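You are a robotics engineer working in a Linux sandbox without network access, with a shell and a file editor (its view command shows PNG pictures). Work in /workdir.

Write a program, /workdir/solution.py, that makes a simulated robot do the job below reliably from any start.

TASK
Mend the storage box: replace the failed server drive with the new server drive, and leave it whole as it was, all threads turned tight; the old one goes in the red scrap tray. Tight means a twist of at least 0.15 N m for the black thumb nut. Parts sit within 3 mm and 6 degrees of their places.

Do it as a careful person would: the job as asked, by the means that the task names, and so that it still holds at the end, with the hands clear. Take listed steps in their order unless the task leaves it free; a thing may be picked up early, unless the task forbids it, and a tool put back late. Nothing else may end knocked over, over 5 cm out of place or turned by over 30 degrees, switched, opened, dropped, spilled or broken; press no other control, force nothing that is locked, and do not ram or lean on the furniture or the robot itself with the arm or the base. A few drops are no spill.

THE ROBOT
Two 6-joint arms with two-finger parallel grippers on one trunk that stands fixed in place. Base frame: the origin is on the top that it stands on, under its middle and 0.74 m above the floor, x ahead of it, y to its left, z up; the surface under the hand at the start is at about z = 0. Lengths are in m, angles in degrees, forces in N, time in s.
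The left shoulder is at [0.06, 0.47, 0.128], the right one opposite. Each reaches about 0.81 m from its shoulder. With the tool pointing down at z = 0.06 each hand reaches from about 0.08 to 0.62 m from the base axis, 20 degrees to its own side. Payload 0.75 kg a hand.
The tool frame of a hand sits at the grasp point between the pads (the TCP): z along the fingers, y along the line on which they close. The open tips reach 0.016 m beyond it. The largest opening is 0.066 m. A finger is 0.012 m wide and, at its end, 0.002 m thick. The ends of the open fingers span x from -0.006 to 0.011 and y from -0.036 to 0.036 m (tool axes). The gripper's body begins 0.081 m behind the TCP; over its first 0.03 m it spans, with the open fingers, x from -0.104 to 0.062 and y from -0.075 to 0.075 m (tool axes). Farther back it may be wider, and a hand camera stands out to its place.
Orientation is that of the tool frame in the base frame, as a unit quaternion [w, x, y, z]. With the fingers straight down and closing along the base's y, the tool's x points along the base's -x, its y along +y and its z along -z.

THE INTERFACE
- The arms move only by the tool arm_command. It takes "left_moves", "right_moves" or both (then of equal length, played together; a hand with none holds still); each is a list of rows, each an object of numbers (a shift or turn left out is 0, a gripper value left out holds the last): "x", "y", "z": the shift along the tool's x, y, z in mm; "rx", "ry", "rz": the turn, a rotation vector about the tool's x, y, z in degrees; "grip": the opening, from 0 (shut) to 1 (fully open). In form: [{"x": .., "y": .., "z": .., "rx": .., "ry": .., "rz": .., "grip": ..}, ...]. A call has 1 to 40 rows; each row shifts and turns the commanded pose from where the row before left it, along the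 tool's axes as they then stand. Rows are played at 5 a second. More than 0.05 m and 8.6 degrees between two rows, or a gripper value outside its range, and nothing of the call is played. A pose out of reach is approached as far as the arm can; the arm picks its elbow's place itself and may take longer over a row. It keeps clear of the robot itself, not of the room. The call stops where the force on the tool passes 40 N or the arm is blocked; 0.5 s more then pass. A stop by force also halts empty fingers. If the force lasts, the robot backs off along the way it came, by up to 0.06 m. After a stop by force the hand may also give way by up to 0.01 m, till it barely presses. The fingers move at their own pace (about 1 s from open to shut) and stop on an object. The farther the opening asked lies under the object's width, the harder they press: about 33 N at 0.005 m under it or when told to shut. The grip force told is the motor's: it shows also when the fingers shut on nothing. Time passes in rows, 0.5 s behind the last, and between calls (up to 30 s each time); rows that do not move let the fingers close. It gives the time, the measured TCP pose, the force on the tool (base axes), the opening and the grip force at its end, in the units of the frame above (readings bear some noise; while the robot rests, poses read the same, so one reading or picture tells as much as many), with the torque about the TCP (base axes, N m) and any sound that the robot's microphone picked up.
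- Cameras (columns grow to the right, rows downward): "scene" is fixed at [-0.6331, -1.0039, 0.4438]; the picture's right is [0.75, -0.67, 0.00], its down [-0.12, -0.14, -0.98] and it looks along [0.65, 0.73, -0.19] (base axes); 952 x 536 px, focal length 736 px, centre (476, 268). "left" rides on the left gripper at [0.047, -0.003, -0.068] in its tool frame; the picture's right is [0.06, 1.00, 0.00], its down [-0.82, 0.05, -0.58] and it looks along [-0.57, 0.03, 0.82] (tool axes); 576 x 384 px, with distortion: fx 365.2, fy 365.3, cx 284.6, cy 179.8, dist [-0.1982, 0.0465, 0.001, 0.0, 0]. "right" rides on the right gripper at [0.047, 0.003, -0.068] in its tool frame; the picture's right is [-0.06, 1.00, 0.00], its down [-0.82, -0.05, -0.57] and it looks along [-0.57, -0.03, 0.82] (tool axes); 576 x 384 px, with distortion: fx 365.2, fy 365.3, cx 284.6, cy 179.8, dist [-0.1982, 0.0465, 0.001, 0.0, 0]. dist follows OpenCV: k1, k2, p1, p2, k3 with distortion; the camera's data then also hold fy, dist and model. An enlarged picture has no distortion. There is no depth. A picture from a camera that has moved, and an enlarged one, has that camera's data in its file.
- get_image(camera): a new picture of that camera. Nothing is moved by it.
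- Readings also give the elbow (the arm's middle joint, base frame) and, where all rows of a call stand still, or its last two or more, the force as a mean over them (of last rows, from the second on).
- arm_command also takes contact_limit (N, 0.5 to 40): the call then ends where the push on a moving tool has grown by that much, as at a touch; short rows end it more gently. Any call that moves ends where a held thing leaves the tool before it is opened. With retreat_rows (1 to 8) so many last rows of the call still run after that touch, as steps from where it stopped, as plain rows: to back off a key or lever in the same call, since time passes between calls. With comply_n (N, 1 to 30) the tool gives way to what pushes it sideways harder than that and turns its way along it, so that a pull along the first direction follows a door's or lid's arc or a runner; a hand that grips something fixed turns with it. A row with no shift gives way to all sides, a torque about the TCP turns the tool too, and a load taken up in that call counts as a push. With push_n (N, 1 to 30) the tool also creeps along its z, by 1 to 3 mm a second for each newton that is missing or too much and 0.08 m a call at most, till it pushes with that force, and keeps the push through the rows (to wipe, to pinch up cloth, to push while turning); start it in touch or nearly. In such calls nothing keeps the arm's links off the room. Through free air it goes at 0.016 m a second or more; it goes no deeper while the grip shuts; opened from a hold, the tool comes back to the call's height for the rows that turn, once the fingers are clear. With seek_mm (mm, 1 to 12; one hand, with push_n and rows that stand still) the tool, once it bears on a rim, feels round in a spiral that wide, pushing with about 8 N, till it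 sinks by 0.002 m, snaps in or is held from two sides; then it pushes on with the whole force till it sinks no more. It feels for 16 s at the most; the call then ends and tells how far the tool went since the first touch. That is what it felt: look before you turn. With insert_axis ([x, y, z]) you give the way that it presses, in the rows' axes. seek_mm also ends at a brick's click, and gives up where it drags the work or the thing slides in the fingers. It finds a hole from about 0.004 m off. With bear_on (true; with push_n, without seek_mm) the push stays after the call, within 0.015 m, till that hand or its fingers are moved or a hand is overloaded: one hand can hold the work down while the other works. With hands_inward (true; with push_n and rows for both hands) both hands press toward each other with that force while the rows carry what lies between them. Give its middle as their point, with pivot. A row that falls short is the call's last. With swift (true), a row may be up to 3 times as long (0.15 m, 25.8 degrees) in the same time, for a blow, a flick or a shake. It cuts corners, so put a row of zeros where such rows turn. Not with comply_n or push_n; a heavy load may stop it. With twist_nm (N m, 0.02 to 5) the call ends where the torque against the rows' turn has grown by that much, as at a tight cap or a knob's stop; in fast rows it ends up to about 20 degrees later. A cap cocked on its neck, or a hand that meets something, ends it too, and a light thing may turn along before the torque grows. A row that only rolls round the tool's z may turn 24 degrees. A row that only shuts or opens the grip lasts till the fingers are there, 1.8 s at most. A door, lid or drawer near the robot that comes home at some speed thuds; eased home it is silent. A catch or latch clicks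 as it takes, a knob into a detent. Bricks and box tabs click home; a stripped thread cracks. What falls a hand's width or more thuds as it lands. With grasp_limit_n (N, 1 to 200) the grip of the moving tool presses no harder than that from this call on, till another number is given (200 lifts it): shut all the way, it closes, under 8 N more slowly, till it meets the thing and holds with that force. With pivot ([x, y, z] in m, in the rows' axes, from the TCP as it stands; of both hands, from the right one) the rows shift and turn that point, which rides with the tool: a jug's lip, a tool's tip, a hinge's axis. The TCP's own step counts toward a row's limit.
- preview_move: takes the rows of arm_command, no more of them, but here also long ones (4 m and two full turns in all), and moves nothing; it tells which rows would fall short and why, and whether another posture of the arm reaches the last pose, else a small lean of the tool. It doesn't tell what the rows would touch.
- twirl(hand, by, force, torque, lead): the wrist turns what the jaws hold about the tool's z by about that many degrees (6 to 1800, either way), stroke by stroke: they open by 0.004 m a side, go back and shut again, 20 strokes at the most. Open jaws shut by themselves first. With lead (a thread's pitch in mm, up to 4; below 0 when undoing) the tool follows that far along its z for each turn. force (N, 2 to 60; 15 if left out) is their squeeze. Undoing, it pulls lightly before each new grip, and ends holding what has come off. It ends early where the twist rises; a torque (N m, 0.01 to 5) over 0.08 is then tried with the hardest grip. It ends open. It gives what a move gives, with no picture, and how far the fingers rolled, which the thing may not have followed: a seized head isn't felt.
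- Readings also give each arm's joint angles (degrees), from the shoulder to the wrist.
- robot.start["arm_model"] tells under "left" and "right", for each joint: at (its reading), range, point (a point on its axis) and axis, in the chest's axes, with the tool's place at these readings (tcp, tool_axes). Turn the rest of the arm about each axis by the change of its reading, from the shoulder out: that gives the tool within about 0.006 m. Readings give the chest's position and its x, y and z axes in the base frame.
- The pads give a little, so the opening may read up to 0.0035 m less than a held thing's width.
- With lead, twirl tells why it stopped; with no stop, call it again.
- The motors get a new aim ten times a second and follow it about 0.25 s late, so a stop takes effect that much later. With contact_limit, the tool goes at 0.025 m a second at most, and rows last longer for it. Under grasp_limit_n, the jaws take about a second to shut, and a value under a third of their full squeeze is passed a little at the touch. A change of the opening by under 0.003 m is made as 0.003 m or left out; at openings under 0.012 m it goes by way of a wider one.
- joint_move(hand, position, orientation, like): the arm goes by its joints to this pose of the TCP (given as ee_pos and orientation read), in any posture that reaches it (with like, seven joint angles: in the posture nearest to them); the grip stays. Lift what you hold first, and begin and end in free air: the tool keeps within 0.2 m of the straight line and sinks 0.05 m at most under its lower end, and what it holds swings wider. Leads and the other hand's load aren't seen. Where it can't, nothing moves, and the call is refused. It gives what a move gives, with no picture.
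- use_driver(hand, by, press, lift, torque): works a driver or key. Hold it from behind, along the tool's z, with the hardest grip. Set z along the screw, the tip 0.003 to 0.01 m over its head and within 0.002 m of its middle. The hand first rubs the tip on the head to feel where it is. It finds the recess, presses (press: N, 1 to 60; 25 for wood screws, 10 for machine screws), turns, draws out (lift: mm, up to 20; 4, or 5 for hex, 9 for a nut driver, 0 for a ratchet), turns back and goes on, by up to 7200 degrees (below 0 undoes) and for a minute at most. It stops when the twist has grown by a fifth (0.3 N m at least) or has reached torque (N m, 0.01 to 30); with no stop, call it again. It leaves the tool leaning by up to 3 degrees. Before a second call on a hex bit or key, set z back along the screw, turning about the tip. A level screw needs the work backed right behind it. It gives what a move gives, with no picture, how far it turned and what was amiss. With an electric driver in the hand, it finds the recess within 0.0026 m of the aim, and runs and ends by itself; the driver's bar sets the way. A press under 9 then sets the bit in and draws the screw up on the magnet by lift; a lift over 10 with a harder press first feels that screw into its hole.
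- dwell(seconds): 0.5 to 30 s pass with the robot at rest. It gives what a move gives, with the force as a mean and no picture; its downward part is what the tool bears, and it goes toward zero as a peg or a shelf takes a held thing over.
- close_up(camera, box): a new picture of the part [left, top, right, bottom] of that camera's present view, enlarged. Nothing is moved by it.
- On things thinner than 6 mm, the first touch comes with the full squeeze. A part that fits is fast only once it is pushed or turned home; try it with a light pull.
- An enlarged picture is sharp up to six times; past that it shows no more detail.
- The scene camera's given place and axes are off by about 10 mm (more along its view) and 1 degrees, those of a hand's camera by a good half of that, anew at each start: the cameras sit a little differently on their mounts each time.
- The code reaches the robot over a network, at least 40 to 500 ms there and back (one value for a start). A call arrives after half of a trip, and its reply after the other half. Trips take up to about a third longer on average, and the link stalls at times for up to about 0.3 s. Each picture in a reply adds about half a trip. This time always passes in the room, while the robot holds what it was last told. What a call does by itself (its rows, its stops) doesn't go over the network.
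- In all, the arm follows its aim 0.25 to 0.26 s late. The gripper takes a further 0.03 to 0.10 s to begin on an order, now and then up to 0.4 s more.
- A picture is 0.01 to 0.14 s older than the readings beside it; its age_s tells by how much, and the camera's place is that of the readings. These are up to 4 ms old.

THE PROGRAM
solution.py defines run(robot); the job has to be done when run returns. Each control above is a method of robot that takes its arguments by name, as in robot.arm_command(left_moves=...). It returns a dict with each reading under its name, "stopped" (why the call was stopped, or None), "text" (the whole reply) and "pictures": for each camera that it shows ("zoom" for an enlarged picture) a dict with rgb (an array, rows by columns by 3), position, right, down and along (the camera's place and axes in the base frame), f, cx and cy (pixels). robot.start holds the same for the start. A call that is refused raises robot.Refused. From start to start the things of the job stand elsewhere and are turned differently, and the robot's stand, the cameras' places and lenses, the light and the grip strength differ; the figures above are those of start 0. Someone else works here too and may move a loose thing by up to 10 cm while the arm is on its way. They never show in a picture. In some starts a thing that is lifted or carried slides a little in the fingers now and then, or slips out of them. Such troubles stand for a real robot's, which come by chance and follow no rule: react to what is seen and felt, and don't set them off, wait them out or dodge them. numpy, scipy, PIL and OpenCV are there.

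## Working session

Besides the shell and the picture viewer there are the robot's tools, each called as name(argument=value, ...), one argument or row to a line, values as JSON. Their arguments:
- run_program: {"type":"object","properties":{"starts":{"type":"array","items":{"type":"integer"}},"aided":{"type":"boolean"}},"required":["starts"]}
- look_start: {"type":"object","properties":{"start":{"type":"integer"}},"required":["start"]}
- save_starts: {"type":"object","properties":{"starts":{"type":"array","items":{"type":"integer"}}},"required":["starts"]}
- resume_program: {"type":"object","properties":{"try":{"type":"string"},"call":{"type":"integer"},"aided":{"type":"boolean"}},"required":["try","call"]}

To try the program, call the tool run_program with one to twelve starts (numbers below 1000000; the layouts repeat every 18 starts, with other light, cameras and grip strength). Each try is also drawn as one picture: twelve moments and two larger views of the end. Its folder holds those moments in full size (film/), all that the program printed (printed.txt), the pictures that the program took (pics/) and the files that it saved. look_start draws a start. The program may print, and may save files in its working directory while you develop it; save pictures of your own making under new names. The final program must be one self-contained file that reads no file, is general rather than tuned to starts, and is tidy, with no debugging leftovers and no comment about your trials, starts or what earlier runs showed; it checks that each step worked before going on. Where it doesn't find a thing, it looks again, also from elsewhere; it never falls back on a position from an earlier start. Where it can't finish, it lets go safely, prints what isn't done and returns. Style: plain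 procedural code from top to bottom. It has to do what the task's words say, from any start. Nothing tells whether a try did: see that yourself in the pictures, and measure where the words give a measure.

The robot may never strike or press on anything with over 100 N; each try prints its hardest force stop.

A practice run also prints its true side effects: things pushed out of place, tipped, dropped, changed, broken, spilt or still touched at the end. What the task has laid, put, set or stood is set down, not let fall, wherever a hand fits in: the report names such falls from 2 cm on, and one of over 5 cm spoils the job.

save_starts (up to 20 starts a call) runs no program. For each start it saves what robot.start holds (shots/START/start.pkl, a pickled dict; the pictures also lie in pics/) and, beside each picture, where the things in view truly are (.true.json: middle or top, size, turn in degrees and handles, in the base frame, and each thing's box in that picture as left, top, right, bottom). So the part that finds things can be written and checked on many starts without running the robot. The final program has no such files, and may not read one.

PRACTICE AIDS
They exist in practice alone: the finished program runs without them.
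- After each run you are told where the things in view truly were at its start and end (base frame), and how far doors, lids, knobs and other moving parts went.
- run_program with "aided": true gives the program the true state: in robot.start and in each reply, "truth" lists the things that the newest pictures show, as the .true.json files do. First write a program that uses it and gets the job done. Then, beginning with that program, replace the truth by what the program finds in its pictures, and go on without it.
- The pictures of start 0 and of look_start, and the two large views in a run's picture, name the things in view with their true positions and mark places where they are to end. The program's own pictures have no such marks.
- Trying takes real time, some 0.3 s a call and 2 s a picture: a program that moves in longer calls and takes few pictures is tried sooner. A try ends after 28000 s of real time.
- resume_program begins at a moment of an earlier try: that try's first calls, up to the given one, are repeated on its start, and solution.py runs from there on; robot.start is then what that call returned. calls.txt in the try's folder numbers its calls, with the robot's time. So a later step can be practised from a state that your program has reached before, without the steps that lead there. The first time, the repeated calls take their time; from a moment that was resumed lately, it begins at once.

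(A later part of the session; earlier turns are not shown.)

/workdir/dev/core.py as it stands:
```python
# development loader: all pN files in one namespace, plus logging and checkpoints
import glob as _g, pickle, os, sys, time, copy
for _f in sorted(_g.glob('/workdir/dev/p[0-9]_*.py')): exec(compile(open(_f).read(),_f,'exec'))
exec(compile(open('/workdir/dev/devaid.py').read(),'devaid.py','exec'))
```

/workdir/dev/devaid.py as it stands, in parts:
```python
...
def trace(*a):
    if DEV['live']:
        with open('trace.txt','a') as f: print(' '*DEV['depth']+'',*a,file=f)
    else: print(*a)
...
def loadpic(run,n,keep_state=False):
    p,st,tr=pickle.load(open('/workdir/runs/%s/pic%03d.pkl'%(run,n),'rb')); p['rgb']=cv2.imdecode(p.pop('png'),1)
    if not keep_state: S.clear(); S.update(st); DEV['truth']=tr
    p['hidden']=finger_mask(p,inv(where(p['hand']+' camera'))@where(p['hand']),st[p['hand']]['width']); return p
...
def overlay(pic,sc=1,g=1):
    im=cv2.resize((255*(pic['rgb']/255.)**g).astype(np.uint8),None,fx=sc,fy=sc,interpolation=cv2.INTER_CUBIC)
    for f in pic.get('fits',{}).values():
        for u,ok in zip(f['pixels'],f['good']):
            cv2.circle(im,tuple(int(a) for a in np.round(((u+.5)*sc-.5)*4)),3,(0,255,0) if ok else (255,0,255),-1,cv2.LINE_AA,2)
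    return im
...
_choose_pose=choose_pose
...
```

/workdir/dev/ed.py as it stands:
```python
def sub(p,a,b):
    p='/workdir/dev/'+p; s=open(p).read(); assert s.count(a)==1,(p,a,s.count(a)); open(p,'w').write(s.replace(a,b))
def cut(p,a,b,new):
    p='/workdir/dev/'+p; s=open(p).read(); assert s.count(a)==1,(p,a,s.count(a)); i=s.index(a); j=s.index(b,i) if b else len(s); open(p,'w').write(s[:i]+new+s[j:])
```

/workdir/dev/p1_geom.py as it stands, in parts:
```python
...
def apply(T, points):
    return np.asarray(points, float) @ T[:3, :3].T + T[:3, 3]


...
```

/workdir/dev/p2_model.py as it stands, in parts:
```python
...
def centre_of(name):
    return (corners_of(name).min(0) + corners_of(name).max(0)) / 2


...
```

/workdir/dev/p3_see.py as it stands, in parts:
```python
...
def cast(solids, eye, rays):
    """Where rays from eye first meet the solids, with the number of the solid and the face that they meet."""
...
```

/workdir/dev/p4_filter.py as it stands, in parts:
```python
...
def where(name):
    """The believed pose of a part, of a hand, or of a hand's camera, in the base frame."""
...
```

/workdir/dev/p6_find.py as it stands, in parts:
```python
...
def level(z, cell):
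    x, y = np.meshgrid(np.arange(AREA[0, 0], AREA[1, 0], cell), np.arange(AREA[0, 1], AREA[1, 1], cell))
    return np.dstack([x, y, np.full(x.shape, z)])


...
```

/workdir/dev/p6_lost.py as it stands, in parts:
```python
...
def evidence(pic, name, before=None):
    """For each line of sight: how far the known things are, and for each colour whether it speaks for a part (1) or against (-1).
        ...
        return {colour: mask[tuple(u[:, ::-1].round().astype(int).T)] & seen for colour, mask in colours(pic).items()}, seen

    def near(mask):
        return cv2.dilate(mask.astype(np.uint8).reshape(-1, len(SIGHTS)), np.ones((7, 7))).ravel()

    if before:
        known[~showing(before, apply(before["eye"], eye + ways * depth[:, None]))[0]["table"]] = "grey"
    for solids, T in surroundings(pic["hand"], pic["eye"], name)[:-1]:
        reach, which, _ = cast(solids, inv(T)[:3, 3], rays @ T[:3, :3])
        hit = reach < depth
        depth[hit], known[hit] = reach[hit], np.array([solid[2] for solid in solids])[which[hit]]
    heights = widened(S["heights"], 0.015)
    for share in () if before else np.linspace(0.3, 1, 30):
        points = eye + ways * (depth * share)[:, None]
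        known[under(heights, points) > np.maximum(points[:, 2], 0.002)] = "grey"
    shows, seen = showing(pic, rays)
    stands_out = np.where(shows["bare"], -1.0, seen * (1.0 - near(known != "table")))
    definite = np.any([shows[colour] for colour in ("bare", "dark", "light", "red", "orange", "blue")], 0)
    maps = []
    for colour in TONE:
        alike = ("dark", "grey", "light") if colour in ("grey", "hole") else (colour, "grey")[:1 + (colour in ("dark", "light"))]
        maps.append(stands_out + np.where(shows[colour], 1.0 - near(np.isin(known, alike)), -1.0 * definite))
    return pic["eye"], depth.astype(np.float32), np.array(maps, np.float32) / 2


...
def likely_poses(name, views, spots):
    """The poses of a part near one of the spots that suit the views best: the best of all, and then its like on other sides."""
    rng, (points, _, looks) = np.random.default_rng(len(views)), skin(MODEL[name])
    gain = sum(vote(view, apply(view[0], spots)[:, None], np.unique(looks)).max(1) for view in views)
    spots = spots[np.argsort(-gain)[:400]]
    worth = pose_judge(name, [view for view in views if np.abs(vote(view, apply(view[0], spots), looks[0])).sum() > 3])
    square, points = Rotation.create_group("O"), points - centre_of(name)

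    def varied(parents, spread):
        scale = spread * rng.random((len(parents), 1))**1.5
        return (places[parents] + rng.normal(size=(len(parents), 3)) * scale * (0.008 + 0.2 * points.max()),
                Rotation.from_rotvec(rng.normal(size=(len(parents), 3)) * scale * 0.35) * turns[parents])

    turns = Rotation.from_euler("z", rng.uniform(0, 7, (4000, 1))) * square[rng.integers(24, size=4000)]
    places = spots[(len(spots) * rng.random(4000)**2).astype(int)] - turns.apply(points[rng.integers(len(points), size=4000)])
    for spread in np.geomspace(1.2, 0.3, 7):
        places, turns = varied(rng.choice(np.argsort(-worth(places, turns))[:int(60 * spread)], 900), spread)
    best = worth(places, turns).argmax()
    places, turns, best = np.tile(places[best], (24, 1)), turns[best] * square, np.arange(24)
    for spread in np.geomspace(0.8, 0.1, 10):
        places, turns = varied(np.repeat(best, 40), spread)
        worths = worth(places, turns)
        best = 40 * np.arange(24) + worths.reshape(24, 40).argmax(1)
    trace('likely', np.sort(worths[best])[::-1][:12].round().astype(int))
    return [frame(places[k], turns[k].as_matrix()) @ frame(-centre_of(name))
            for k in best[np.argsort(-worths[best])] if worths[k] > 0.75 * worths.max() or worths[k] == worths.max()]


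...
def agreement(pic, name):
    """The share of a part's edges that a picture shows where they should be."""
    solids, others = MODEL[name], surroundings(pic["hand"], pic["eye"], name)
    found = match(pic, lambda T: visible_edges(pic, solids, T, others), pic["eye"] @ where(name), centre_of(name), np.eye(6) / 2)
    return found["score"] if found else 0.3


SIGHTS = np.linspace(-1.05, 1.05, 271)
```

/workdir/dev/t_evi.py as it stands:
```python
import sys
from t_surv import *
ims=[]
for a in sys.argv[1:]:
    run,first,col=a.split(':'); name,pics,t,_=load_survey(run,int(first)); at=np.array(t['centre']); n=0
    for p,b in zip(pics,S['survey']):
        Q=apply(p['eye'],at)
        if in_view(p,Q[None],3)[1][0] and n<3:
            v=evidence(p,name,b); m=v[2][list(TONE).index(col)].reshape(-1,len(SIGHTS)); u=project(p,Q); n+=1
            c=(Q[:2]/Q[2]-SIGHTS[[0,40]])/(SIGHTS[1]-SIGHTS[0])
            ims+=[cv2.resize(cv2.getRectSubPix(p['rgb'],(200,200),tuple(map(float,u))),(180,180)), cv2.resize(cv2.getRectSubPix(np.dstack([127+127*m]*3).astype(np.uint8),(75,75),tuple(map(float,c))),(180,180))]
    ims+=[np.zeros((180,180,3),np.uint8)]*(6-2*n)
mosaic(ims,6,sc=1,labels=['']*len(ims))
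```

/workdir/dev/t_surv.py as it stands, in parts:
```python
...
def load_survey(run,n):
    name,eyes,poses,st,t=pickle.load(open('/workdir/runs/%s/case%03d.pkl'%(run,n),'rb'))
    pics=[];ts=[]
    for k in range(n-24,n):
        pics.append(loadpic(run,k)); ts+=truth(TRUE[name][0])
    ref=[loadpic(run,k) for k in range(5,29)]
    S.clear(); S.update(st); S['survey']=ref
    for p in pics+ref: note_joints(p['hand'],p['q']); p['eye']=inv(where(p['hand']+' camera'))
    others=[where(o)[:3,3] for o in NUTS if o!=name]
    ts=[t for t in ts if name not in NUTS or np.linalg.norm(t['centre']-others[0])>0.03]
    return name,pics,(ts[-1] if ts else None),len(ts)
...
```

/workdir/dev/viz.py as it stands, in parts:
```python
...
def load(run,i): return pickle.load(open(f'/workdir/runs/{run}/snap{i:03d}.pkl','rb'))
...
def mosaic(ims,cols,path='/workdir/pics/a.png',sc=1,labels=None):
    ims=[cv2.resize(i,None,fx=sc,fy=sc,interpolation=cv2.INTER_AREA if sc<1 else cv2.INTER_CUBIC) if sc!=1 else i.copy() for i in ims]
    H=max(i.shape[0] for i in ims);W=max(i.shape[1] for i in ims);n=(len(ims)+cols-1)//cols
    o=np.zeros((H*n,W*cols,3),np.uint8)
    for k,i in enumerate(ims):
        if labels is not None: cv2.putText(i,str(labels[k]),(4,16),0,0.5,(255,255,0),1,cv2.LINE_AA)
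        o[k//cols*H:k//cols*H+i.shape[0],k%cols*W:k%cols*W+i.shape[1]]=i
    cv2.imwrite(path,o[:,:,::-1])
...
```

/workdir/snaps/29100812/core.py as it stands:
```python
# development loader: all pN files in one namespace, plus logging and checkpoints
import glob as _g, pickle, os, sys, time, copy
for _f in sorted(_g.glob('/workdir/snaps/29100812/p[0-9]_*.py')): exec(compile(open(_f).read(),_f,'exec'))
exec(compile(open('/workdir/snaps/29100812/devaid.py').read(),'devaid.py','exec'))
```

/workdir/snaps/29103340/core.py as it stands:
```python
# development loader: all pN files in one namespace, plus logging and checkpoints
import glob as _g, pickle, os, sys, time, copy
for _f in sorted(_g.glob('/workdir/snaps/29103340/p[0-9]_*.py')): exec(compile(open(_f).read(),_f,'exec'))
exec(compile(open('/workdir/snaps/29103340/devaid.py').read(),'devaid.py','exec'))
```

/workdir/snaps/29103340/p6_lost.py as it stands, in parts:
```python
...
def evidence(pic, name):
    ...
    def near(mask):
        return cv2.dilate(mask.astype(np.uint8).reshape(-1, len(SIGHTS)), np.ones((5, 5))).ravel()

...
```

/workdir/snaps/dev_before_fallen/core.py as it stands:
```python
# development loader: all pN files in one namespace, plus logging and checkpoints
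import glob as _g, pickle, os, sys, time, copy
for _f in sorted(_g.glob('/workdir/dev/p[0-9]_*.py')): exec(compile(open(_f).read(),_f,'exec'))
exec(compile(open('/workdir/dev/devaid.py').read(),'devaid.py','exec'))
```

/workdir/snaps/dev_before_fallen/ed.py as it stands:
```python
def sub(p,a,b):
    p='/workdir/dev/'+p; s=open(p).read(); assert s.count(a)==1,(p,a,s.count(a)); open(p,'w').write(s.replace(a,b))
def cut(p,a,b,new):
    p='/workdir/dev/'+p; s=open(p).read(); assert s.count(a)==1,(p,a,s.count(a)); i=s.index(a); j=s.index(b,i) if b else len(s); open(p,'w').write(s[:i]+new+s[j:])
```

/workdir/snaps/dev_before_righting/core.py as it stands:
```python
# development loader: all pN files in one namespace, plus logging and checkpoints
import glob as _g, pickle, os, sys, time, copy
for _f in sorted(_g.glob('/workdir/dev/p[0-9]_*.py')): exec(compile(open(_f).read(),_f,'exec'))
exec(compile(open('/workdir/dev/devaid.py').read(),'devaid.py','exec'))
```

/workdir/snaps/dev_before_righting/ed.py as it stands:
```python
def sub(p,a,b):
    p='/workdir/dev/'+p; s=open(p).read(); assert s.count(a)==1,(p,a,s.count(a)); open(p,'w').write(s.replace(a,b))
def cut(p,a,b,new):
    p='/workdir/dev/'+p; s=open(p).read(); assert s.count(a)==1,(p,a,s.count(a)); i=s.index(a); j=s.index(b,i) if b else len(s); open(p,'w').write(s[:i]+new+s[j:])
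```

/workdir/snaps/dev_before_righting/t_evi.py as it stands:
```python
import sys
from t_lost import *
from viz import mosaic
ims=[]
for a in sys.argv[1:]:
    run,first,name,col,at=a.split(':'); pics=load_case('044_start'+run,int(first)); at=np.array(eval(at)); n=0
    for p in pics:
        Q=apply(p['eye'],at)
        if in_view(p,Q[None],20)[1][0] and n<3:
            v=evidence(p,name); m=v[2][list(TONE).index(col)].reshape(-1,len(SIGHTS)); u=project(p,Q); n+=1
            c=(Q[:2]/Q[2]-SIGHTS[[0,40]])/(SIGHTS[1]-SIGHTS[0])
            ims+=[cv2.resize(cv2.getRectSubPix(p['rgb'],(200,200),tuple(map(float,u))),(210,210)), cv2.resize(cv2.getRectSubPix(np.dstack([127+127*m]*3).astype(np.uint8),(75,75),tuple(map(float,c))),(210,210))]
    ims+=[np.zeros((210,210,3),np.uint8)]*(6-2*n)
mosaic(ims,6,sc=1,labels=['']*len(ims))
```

```bash
cd /workdir/dev; export OMP_NUM_THREADS=1 OPENBLAS_NUM_THREADS=1; sed -i "s/    pics=\[\];ts=\[\]/    pics=[];ts=[];n-=name in NUTS/" t_surv.py; cat > t_first.py <<'EOF'
# survey-level search on all saved surveys
from t_surv import *
core.trace=lambda *a:0
for f in sorted(glob.glob('/workdir/runs/%s*/trace.txt'%sys.argv[1])):
    run=f.split('/')[-2]; fresh=False
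    for l in open(f):
        if '> survey' in l: fresh='STEP' not in last
        if l.strip(): last=l
        if 'FOUND' in l and fresh:
            fresh=False; n=int(l.split('[p')[1].split()[0]); name,pics,t,k=load_survey(run,n); t0=time.time()
            views=[evidence(p,name,b) for p,b in zip(pics,S['survey'])]; out=[]
            spots=np.vstack([level(z, 0.01).reshape(-1, 3) for z in np.arange(0.008, 0.22, 0.016)])
            for i in range(3):
                c=apply(likely_poses(name,views,spots)[0],centre_of(name)); e=np.linalg.norm(c-t['centre']) if t else 9
                out.append('%.0f'%(e*1000) if e<0.04 else str((c*1000).astype(int)))
                if e<0.04: break
                spots=spots[np.linalg.norm((spots-c)[:,:2],axis=1)>0.05]
            print(run,n,name,t and t['centre'],*out,'%.0fs'%(time.time()-t0),flush=True)
EOF
python3 t_first.py 052
```

```text
052_start81 122 left nut [0.248, 0.06, 0.011] [ 449 -617   42] [ 451 -613   46] [ 446 -619   40] 15s
052_start82 86 right nut [0.331, -0.057, 0.008] 2 8s
052_start82 150 right nut [0.331, -0.057, 0.008] 2 8s
052_start82 213 left nut [0.58, -0.096, 0.011] 3 11s
052_start82 245 left nut [0.58, -0.096, 0.011] 3 10s
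052_start82 310 right nut [0.003, -0.756, 0.008] [ 181 -307   11] [ 189 -378   10] [ 321 -360  109] 19s
052_start82 355 right nut [0.052, -0.777, 0.011] [ 181 -307   11] [ 186 -338   22] [ 324 -357  113] 20s
052_start82 419 right nut [0.052, -0.777, 0.011] [ 194 -256    7] [ 314 -372   88] [ 288 -410   16] 16s
052_start82 487 bar [0.414, 0.146, 0.007] 2 11s
052_start82 520 bridge [0.336, 0.334, 0.009] 1 9s
052_start82 554 hood [0.372, -0.095, 0.052] 5 8s
052_start82 585 hood [0.365, -0.115, 0.052] 2 8s
052_start83 123 left nut [0.317, -0.686, 0.008] 3 10s
052_start83 160 right nut [0.651, -0.851, 0.011] [ 318 -172   39] [ 391 -174    9] [ 50 404 151] 18s
052_start83 224 right nut [0.651, -0.851, 0.011] [ 317 -173   41] [ 77 409 180] [  25 -739   83] 19s
052_start83 295 bar [0.256, -0.689, 0.007] 5 9s
052_start83 325 bar [0.256, -0.689, 0.007] 6 9s
052_start83 360 bridge [0.311, -0.815, 0.009] 12 10s
052_start83 404 bridge [0.311, -0.815, 0.009] 5 10s
052_start83 453 hood [0.302, -0.328, 0.051] 14 8s
052_start85 121 left nut [0.509, 0.381, 0.011] [ -39 -663   14] [ -69 -672   10] [ 411 -309   33] 21s
052_start85 172 right nut [0.386, -0.69, 0.011] 10 11s
052_start85 236 right nut [0.386, -0.69, 0.011] [ -34 -668   16] 10 15s
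052_start85 307 bar [0.378, -0.537, 0.007] 8 9s
052_start85 340 bridge [0.462, -0.481, 0.009] 9 9s
052_start85 371 bridge [0.459, -0.479, 0.009] 6 9s
052_start85 413 hood [0.267, -0.32, 0.051] 18 8s
```

```bash
cd /workdir/dev; export OMP_NUM_THREADS=1 OPENBLAS_NUM_THREADS=1; cat > /tmp/e5.py <<'EOF'
from ed import *
sub('p6_lost.py','np.ones((7, 7))','np.ones((5, 5))')
sub('p6_lost.py','''    return pic["eye"], depth.astype''','''    if name in NUTS:  # something large that is new doesn't speak for a nut
        maps = [m - 2 * cv2.blur(np.maximum(m, 0).reshape(-1, len(SIGHTS)), (21, 21)).ravel() for m in maps]
    return pic["eye"], depth.astype''')
sub('t_first.py',"            fresh=False; n=int(l.split('[p')[1].split()[0]);","            fresh=False\n            if len(sys.argv)>2 and sys.argv[2] not in l: continue\n            n=int(l.split('[p')[1].split()[0]);")
EOF
PYTHONPATH=/workdir/dev python3 /tmp/e5.py; python3 t_first.py 052 nut
```

```text
052_start81 122 left nut [0.248, 0.06, 0.011] [ 452 -623   37] [ 387 -651   42] [ 493 -577   58] 17s
052_start82 86 right nut [0.331, -0.057, 0.008] 2 9s
052_start82 150 right nut [0.331, -0.057, 0.008] 2 8s
052_start82 213 left nut [0.58, -0.096, 0.011] 7 11s
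052_start82 245 left nut [0.58, -0.096, 0.011] 3 11s
052_start82 310 right nut [0.003, -0.756, 0.008] [ 189 -361   12] [ 181 -306   11] 6 20s
052_start82 355 right nut [0.052, -0.777, 0.011] [ 182 -306   10] [ 191 -356   18] [ 191 -365   13] 19s
052_start82 419 right nut [0.052, -0.777, 0.011] [ 198 -255   10] 9 14s
052_start83 123 left nut [0.317, -0.686, 0.008] 3 11s
052_start83 160 right nut [0.651, -0.851, 0.011] [ 318 -169   38] [ 391 -168    7] [  17 -773   24] 18s
052_start83 224 right nut [0.651, -0.851, 0.011] [ -31 -797   30] [  13 -749   74] [ 317 -172   42] 19s
052_start85 121 left nut [0.509, 0.381, 0.011] [ 412 -308   34] [ 25 -25  10] [ 314 -348   96] 22s
052_start85 172 right nut [0.386, -0.69, 0.011] 8 11s
052_start85 236 right nut [0.386, -0.69, 0.011] 9 11s
```

```bash
cd /workdir/dev; export OMP_NUM_THREADS=1 OPENBLAS_NUM_THREADS=1; sed -i "s/run,first,col=a.split(':'); name,pics,t,_=load_survey(run,int(first)); at=np.array(t\['centre'\])/run,first,col,*at=a.split(':'); name,pics,t,_=load_survey(run,int(first)); at=np.array(eval(at[0]) if at else t['centre'])/" t_evi.py; python3 t_evi.py 052_start85:121:dark 052_start85:121:dark:.412,-.308,.034 052_start81:122:dark:.452,-.623,.037 052_start83:160:dark:.318,-.169,.038
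```

```text
(no output)
```

View /workdir/pics/a.png

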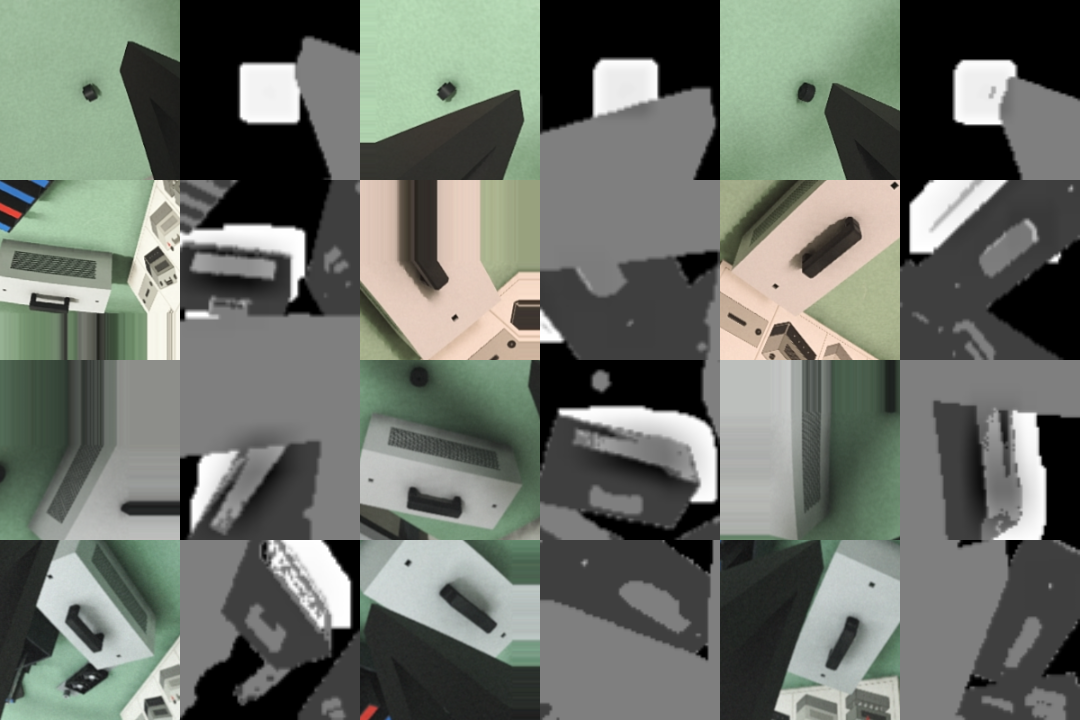

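```bash
cd /workdir/dev; export OMP_NUM_THREADS=1 OPENBLAS_NUM_THREADS=1; cat > /tmp/e5.py <<'EOF'
from ed import *
sub('p6_lost.py','''        reach, which, _ = cast(solids, inv(T)[:3, 3], rays @ T[:3, :3])
        hit = reach < depth
        depth[hit], known[hit] = reach[hit], np.array([solid[2] for solid in solids])[which[hit]]
''','''        reach, which, face = cast(solids, inv(T)[:3, 3], rays @ T[:3, :3])
        hit = reach < depth
        depth[hit], known[hit] = reach[hit], np.where(face == 2, np.array([solid[2] for solid in solids])[which], "grey")[hit]
''')
sub('t_evi.py','np.dstack([127+127*m]*3)','np.dstack([127+127*np.clip(m,-1,1)]*3)')
EOF
PYTHONPATH=/workdir/dev python3 /tmp/e5.py; python3 t_first.py 052 nut; python3 t_surv.py 052_start85:121 052_start81:122 052_start82:355 052_start83:160
```

```text
052_start81 122 left nut [0.248, 0.06, 0.011] [  22 -397  143] [726 539 141] [-157 -794  165] 18s
052_start82 86 right nut [0.331, -0.057, 0.008] 2 9s
052_start82 150 right nut [0.331, -0.057, 0.008] 2 8s
052_start82 213 left nut [0.58, -0.096, 0.011] 5 11s
052_start82 245 left nut [0.58, -0.096, 0.011] 4 11s
052_start82 310 right nut [0.003, -0.756, 0.008] [ 190 -360   14] [ 182 -307   12] 3 16s
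052_start82 355 right nut [0.052, -0.777, 0.011] [ 184 -307   15] [ 190 -356   16] [ 191 -358   17] 16s
052_start82 419 right nut [0.052, -0.777, 0.011] [ 196 -256    6] 3 14s
052_start83 123 left nut [0.317, -0.686, 0.008] 5 11s
052_start83 160 right nut [0.651, -0.851, 0.011] [  35 -750   44] [ -96 -818   13] [ -55 -775   56] 17s
052_start83 224 right nut [0.651, -0.851, 0.011] [ -32 -798   29] [   3 -758   66] [  33 -724   96] 19s
052_start85 121 left nut [0.509, 0.381, 0.011] [ 315 -345   97] [ 25 -26  10] 6 22s
052_start85 172 right nut [0.386, -0.69, 0.011] 10 11s
052_start85 236 right nut [0.386, -0.69, 0.011] 11 11s
052_start85:121 left nut [0.509, 0.381, 0.011] in 24 peak 5.4 [510. 370.   8.]
052_start81:122 left nut [0.248, 0.06, 0.011] in 24 peak 1.5 [ 325. -440.    8.]
052_start82:355 right nut [0.052, -0.777, 0.011] in 24 peak 3.5 [ 195. -410.    8.]
052_start83:160 right nut [0.651, -0.851, 0.011] in 15 peak 1.4 [  65. -405.  184.]
```

```bash
cd /workdir/dev; export OMP_NUM_THREADS=1 OPENBLAS_NUM_THREADS=1; cat > /tmp/e5.py <<'EOF'
from ed import *
sub('p6_lost.py','''        maps = [m - 2 * cv2.blur(np.maximum(m, 0).reshape(-1, len(SIGHTS)), (21, 21)).ravel() for m in maps]
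''','''        maps = [m * np.where(m > 0, 1.3 - 1.5 * cv2.blur(np.maximum(m, 0).reshape(-1, len(SIGHTS)), (21, 21)).ravel(), 0.7) for m in maps]
''')
sub('p6_lost.py','(0.008 + 0.2 * points.max())','(0.003 + 0.25 * points.max())')
sub('p6_lost.py','turns.apply(points[rng.integers(len(points), size=4000)])','turns.apply(rng.choice(points, 4000) * rng.random((4000, 1)))')
EOF
PYTHONPATH=/workdir/dev python3 /tmp/e5.py; python3 t_first.py 052 nut > /tmp/a.txt & 
cat > t_case.py <<'EOF'
# choose_pose offline on saved close looks: t_case.py RUNPREFIX [name filter] [-v] [n ...]
import sys,glob,time
from core import *
import core
from viz import mosaic
def load_case(f):
    run=f.split('/')[-2]; name,eyes,poses,st,t=pickle.load(open(f,'rb')); pics=[loadpic(run,n) for n,_ in eyes]
    S.clear(); S.update(st); S['reply']=None; core.take_reply=lambda r:0
    for p,(n,e) in zip(pics,eyes): p['eye']=e
    return name,pics,t
def cases(prefix,key=''):
    for f in sorted(glob.glob('/workdir/runs/%s*/case*.pkl'%prefix)):
        name,eyes,poses,st,t=pickle.load(open(f,'rb'))
        tag=f.split('/')[-2][:3]+'_'+f.split('/')[-2][9:]+':'+f[-7:-4]+' '+name
        if any(k in tag for k in key.split(',')): yield f,tag,t and np.linalg.norm(st['parts'][name]['pose'][:3,3]+st['parts'][name]['pose'][:3,:3]@centre_of(name)-t['centre'])<0.06
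if __name__=='__main__':
    v='-v' in sys.argv; core.trace=lambda *a: v and a[0] in('guess','likely') and print('   ',*a); ims=[]
    for f,tag,there in cases(*sys.argv[1:3]):
        if not there and '-a' not in sys.argv: continue
        name,pics,t=load_case(f); t0=time.time()
        spots=np.vstack([level(z, 0.01).reshape(-1, 3) for z in np.arange(0.008, 0.22, 0.016)])
        near=np.linalg.norm((spots - apply(where(name), centre_of(name)))[:, :2], axis=1) < 0.05
        ok=core._choose_pose(name,pics,likely_poses(name,[evidence(p,name) for p in pics],spots[near])); T=where(name)
        print(tag,'ok' if ok else 'NO','' if there else 'absent','tilt %.0f/%s'%(np.degrees(np.arccos(np.clip(T[2,2],-1,1))),t and t['tilt']),t and (apply(T,centre_of(name))-t['centre'])*1000,'agree',np.round([100*agreement(p,name) for p in pics]).astype(int),'%.0fs'%(time.time()-t0),flush=True)
        for p in pics:
            p['fits']={}; see(p,name,0); im=overlay(p,1,0.6); ims.append(cv2.resize(im,(300,int(300*im.shape[0]/im.shape[1])),interpolation=cv2.INTER_AREA))
        ims+=[ims[-1]*0]*(4-len(pics))
    if '-p' in sys.argv: mosaic(ims,4,sc=1,labels=['']*len(ims))
EOF
python3 t_case.py 052 nut -p | cut -c1-150; wait; cat /tmp/a.txt
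```

```text
052_82:086 right nut ok  tilt 11/0 [ 2.5238  0.2967 -0.1003] agree [87 88 54 57] 6s
052_82:150 right nut ok  tilt 1/0 [ 1.1713  0.8259 -0.6191] agree [91 95 93 95] 6s
052_82:213 left nut ok  tilt 90/90 [1.8131 0.147  0.7122] agree [84 87 83 77] 7s
052_82:245 left nut ok  tilt 90/90 [1.6341 0.0805 0.7973] agree [71 80 95 72] 5s
052_82:318 right nut ok  tilt 0/0 [ 1.2484  1.1445 -0.2402] agree [97 99 98 94] 9s
052_83:123 left nut ok  tilt 0/0 [-3.4527  0.4735 -0.2321] agree [94 94 95 98] 9s
052_85:121 left nut ok  tilt 90/90 [ 3.2363 -4.2531  0.9354] agree [89 91 68 82] 11s
052_85:134 left nut ok  tilt 0/0 [ 1.7829 -3.9546 -0.2302] agree [91 89 81 97] 11s
052_start81 122 left nut [0.248, 0.06, 0.011] [ 138 -346   23] [  72 -407  178] [  28 -400  148] 19s
052_start82 86 right nut [0.331, -0.057, 0.008] 2 8s
052_start82 150 right nut [0.331, -0.057, 0.008] 2 9s
052_start82 213 left nut [0.58, -0.096, 0.011] 5 12s
052_start82 245 left nut [0.58, -0.096, 0.011] 6 12s
052_start82 310 right nut [0.003, -0.756, 0.008] [ 183 -308   17] [ 189 -358   17] [ 190 -366   13] 18s
052_start82 355 right nut [0.052, -0.777, 0.011] [ 183 -308   15] [ 191 -355   18] [ 190 -363   14] 19s
052_start82 419 right nut [0.052, -0.777, 0.011] [ 198 -250    9] [ 203 -292   45] 4 20s
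052_start83 123 left nut [0.317, -0.686, 0.008] 4 11s
052_start83 160 right nut [0.651, -0.851, 0.011] [ -99 -822   11] [ -62 -783   48] [   9 -784   12] 18s
052_start83 224 right nut [0.651, -0.851, 0.011] [ -52 -822    6] [   8 -757   68] [  38 -718  101] 18s
052_start85 121 left nut [0.509, 0.381, 0.011] 7 11s
052_start85 172 right nut [0.386, -0.69, 0.011] 8 10s
052_start85 236 right nut [0.386, -0.69, 0.011] 10 10s
```

View /workdir/pics/a.png

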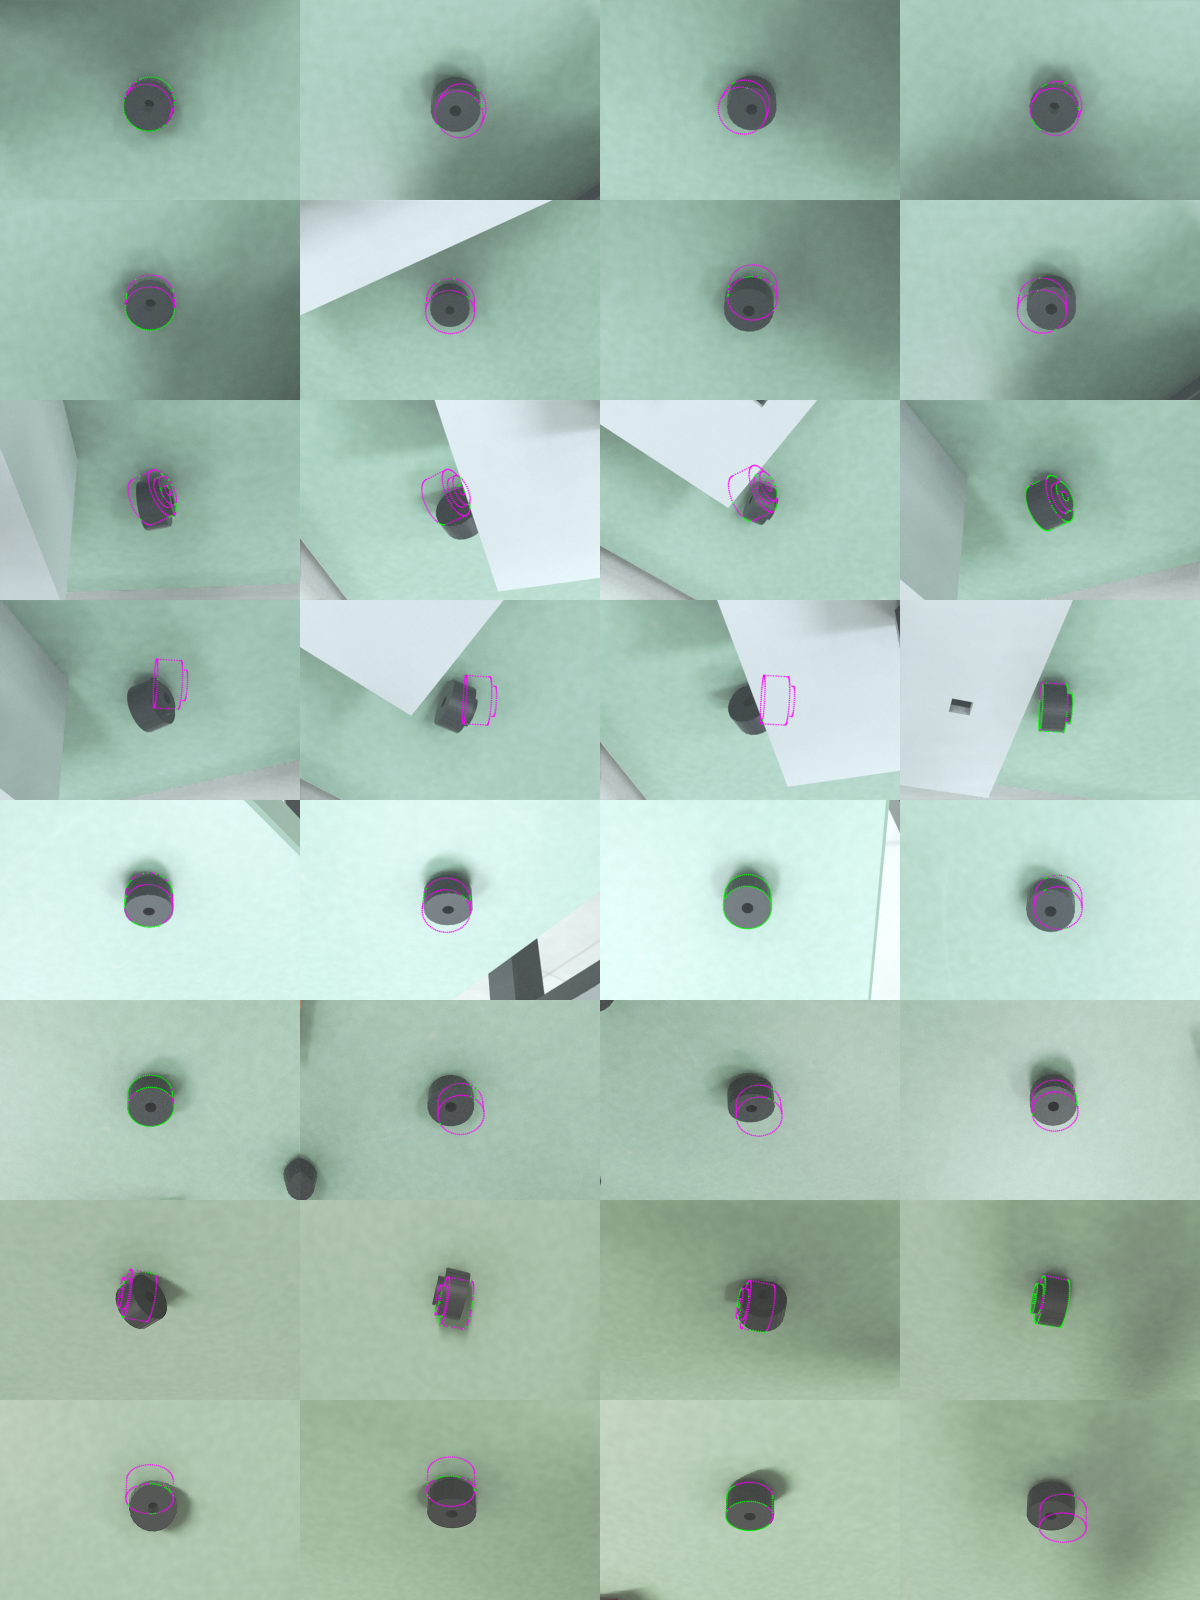

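```bash
cd /workdir/dev; export OMP_NUM_THREADS=1 OPENBLAS_NUM_THREADS=1; sed -i "s/p\['fits'\]={}; see(p,name,0);/p['fits']={}; note_joints(p['hand'],p['q']); see(p,name,0);/" t_case.py
(python3 t_case.py 052_start8[12] nut -a 2>&1 | grep absent | cut -c1-150 | awk '{print $1,$4,$(NF-4),$(NF-3),$(NF-2),$(NF-1)}' | tr '\n' ';' > /tmp/a.txt) & python3 t_case.py 052 hood,bar,bridge | cut -c1-150; wait; cat /tmp/a.txt
```

```text
052_82:487 bar ok  tilt 0/0 [ 1.1405  0.0904 -0.2097] agree [100 100 100 100] 4s
052_82:520 bridge ok  tilt 0/0 [ 1.33    1.3276 -0.2306] agree [70 89 79 87] 4s
052_82:554 hood NO  tilt 138/90 [-15.4282 -31.7118  -4.1687] agree [36  9 43 74] 5s
052_82:585 hood NO  tilt 137/90 [ -1.6694 -29.713   13.5617] agree [29 15 44 13] 8s
052_82:589 hood ok  tilt 90/90 [ 1.3281  0.6564 -0.0924] agree [100  95  98  89] 10s
052_83:295 bar ok  tilt 180/180 [-2.9992  0.1178 -0.1188] agree [82 96 96 97] 3s
052_83:325 bar ok  tilt 180/180 [-3.0597  0.391  -0.1407] agree [83 96 96 95] 3s
052_83:453 hood NO  tilt 0/146 [  4.5305 -14.3931   5.    ] agree [66 32 42 43] 11s
052_83:457 hood NO  tilt 0/146 [  5.0538 -13.055    5.    ] agree [45 29 35 47] 10s
052_85:307 bar ok  tilt 0/0 [-6.1111 -3.5982 -0.0368] agree [100  99  98 100] 4s
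052_85:340 bridge ok  tilt 180/180 [-4.5984 -4.4297 -0.0001] agree [100  97  84  84] 5s
052_85:371 bridge ok  tilt 180/180 [-4.9652 -4.5693 -0.015 ] agree [100  99  85  98] 5s
052_85:413 hood NO  tilt 180/146 [-11.5337 -43.2334   5.145 ] agree [54 51 39 35] 15s
052_85:417 hood ok  tilt 26/146 [12.832  -8.2734 16.0476] agree [45 75 62 69] 13s
052_81:122 NO [30 30 85 30];052_81:130 NO [1 1 0 0];052_81:138 NO [30 2 30 30];052_81:146 NO [30 30 80 30];052_82:094 NO [30 30 30 30];052_82:102 NO [30 30 30 30];052_82:110 NO [30 73 30 30];052_82:118 NO [14 38 30 6];052_82:310 NO [25 7 12 9];052_82:355 NO [30 30 30 0];052_82:363 NO [30 30 30 30];052_82:371 NO [30 30 30 30];052_82:379 NO [30 30 30 30];052_82:387 NO [30 30 30 30];052_82:419 NO [12 4 12 16];052_82:427 NO [30 30 30 30];052_82:435 NO [30 30 30 30];052_82:443 NO [30 30 30 30];052_82:451 NO [14 0 30 0];
```

```bash
cd /workdir/dev; export OMP_NUM_THREADS=1 OPENBLAS_NUM_THREADS=1; python3 t_case.py 052 "82:554,82:585,83:453,85:413" -v -p | cut -c1-150
```

```text
    likely [149 149 132 106  90  81  80  79  77  71  68  64]
    guess (338 -149 92 y-37 t42) -0.74 -> (328 -151 89 y-39 t42) -0.74 worth 0.343
    guess (395 -69 98 y150 t30) -0.86 -> (395 -69 98 y150 t30) -0.86 worth 0.142
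052_82:554 hood NO  tilt 138/90 [-15.4282 -31.7118  -4.1687] agree [36  9 43 74] 4s
    likely [132 129 120 117 109  95  89  81  78  72  61  53]
    guess (396 -104 109 y-36 t28) -0.88 -> (396 -104 109 y-36 t28) -0.88 worth 0.110
    guess (344 -177 107 y-36 t43) -0.73 -> (344 -177 107 y-36 t43) -0.73 worth 0.213
    guess (356 -184 94 y136 t45) -0.71 -> (356 -184 94 y136 t45) -0.71 worth 0.171
    guess (391 -77 97 y-17 t40) -0.76 -> (391 -77 97 y-17 t40) -0.76 worth 0.102
052_82:585 hood NO  tilt 137/90 [ -1.6694 -29.713   13.5617] agree [29 15 44 13] 6s
    likely [126 126 107 105  88  87  85  81  78  77  77  75]
    guess (307 -338 112 y65 t0) -1.00 -> (307 -338 112 y65 t0) -1.00 worth 0.252
    guess (307 -342 0 y63 t0) 1.00 -> (307 -342 0 y63 t0) 1.00 worth 0.456
    guess (311 -332 0 y-119 t0) 1.00 -> (311 -332 0 y-119 t0) 1.00 worth 0.359
    guess (310 -333 113 y65 t6) -0.99 -> (310 -333 113 y65 t6) -0.99 worth 0.178
    guess (302 -343 -3 y63 t5) 1.00 -> (302 -343 -3 y63 t5) 1.00 worth 0.427
    guess (306 -335 1 y-119 t6) 0.99 -> (306 -335 1 y-119 t6) 0.99 worth 0.342
052_83:453 hood NO  tilt 0/146 [  4.5305 -14.3931   5.    ] agree [66 32 42 43] 8s
    likely [117 116 106 104 103  99  92  89  87  83  80  75]
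    guess (204 -316 0 y-32 t0) 1.00 -> (204 -316 0 y-32 t0) 1.00 worth 0.117
    guess (251 -354 112 y43 t0) -1.00 -> (256 -363 112 y50 t0) -1.00 worth 0.449
    guess (255 -268 52 y-37 t90) -0.00 -> (255 -268 52 y-37 t90) -0.00 worth 0.184
    guess (197 -338 111 y-35 t22) -0.93 -> (197 -338 111 y-35 t22) -0.93 worth 0.085
    guess (256 -273 105 y138 t44) -0.72 -> (256 -273 105 y138 t44) -0.72 worth 0.139
    guess (206 -309 1 y-32 t8) 0.99 -> (206 -309 1 y-32 t8) 0.99 worth 0.151
    guess (236 -352 112 y44 t15) -0.96 -> (254 -346 98 y50 t8) -0.99 worth 0.265
    guess (253 -270 72 y-37 t73) -0.30 -> (253 -270 72 y-37 t73) -0.30 worth 0.150
    guess (213 -340 138 y-14 t42) -0.75 -> (213 -340 138 y-14 t42) -0.75 worth 0.086
052_85:413 hood NO  tilt 180/146 [-11.5337 -43.2334   5.145 ] agree [54 51 39 35] 11s
```

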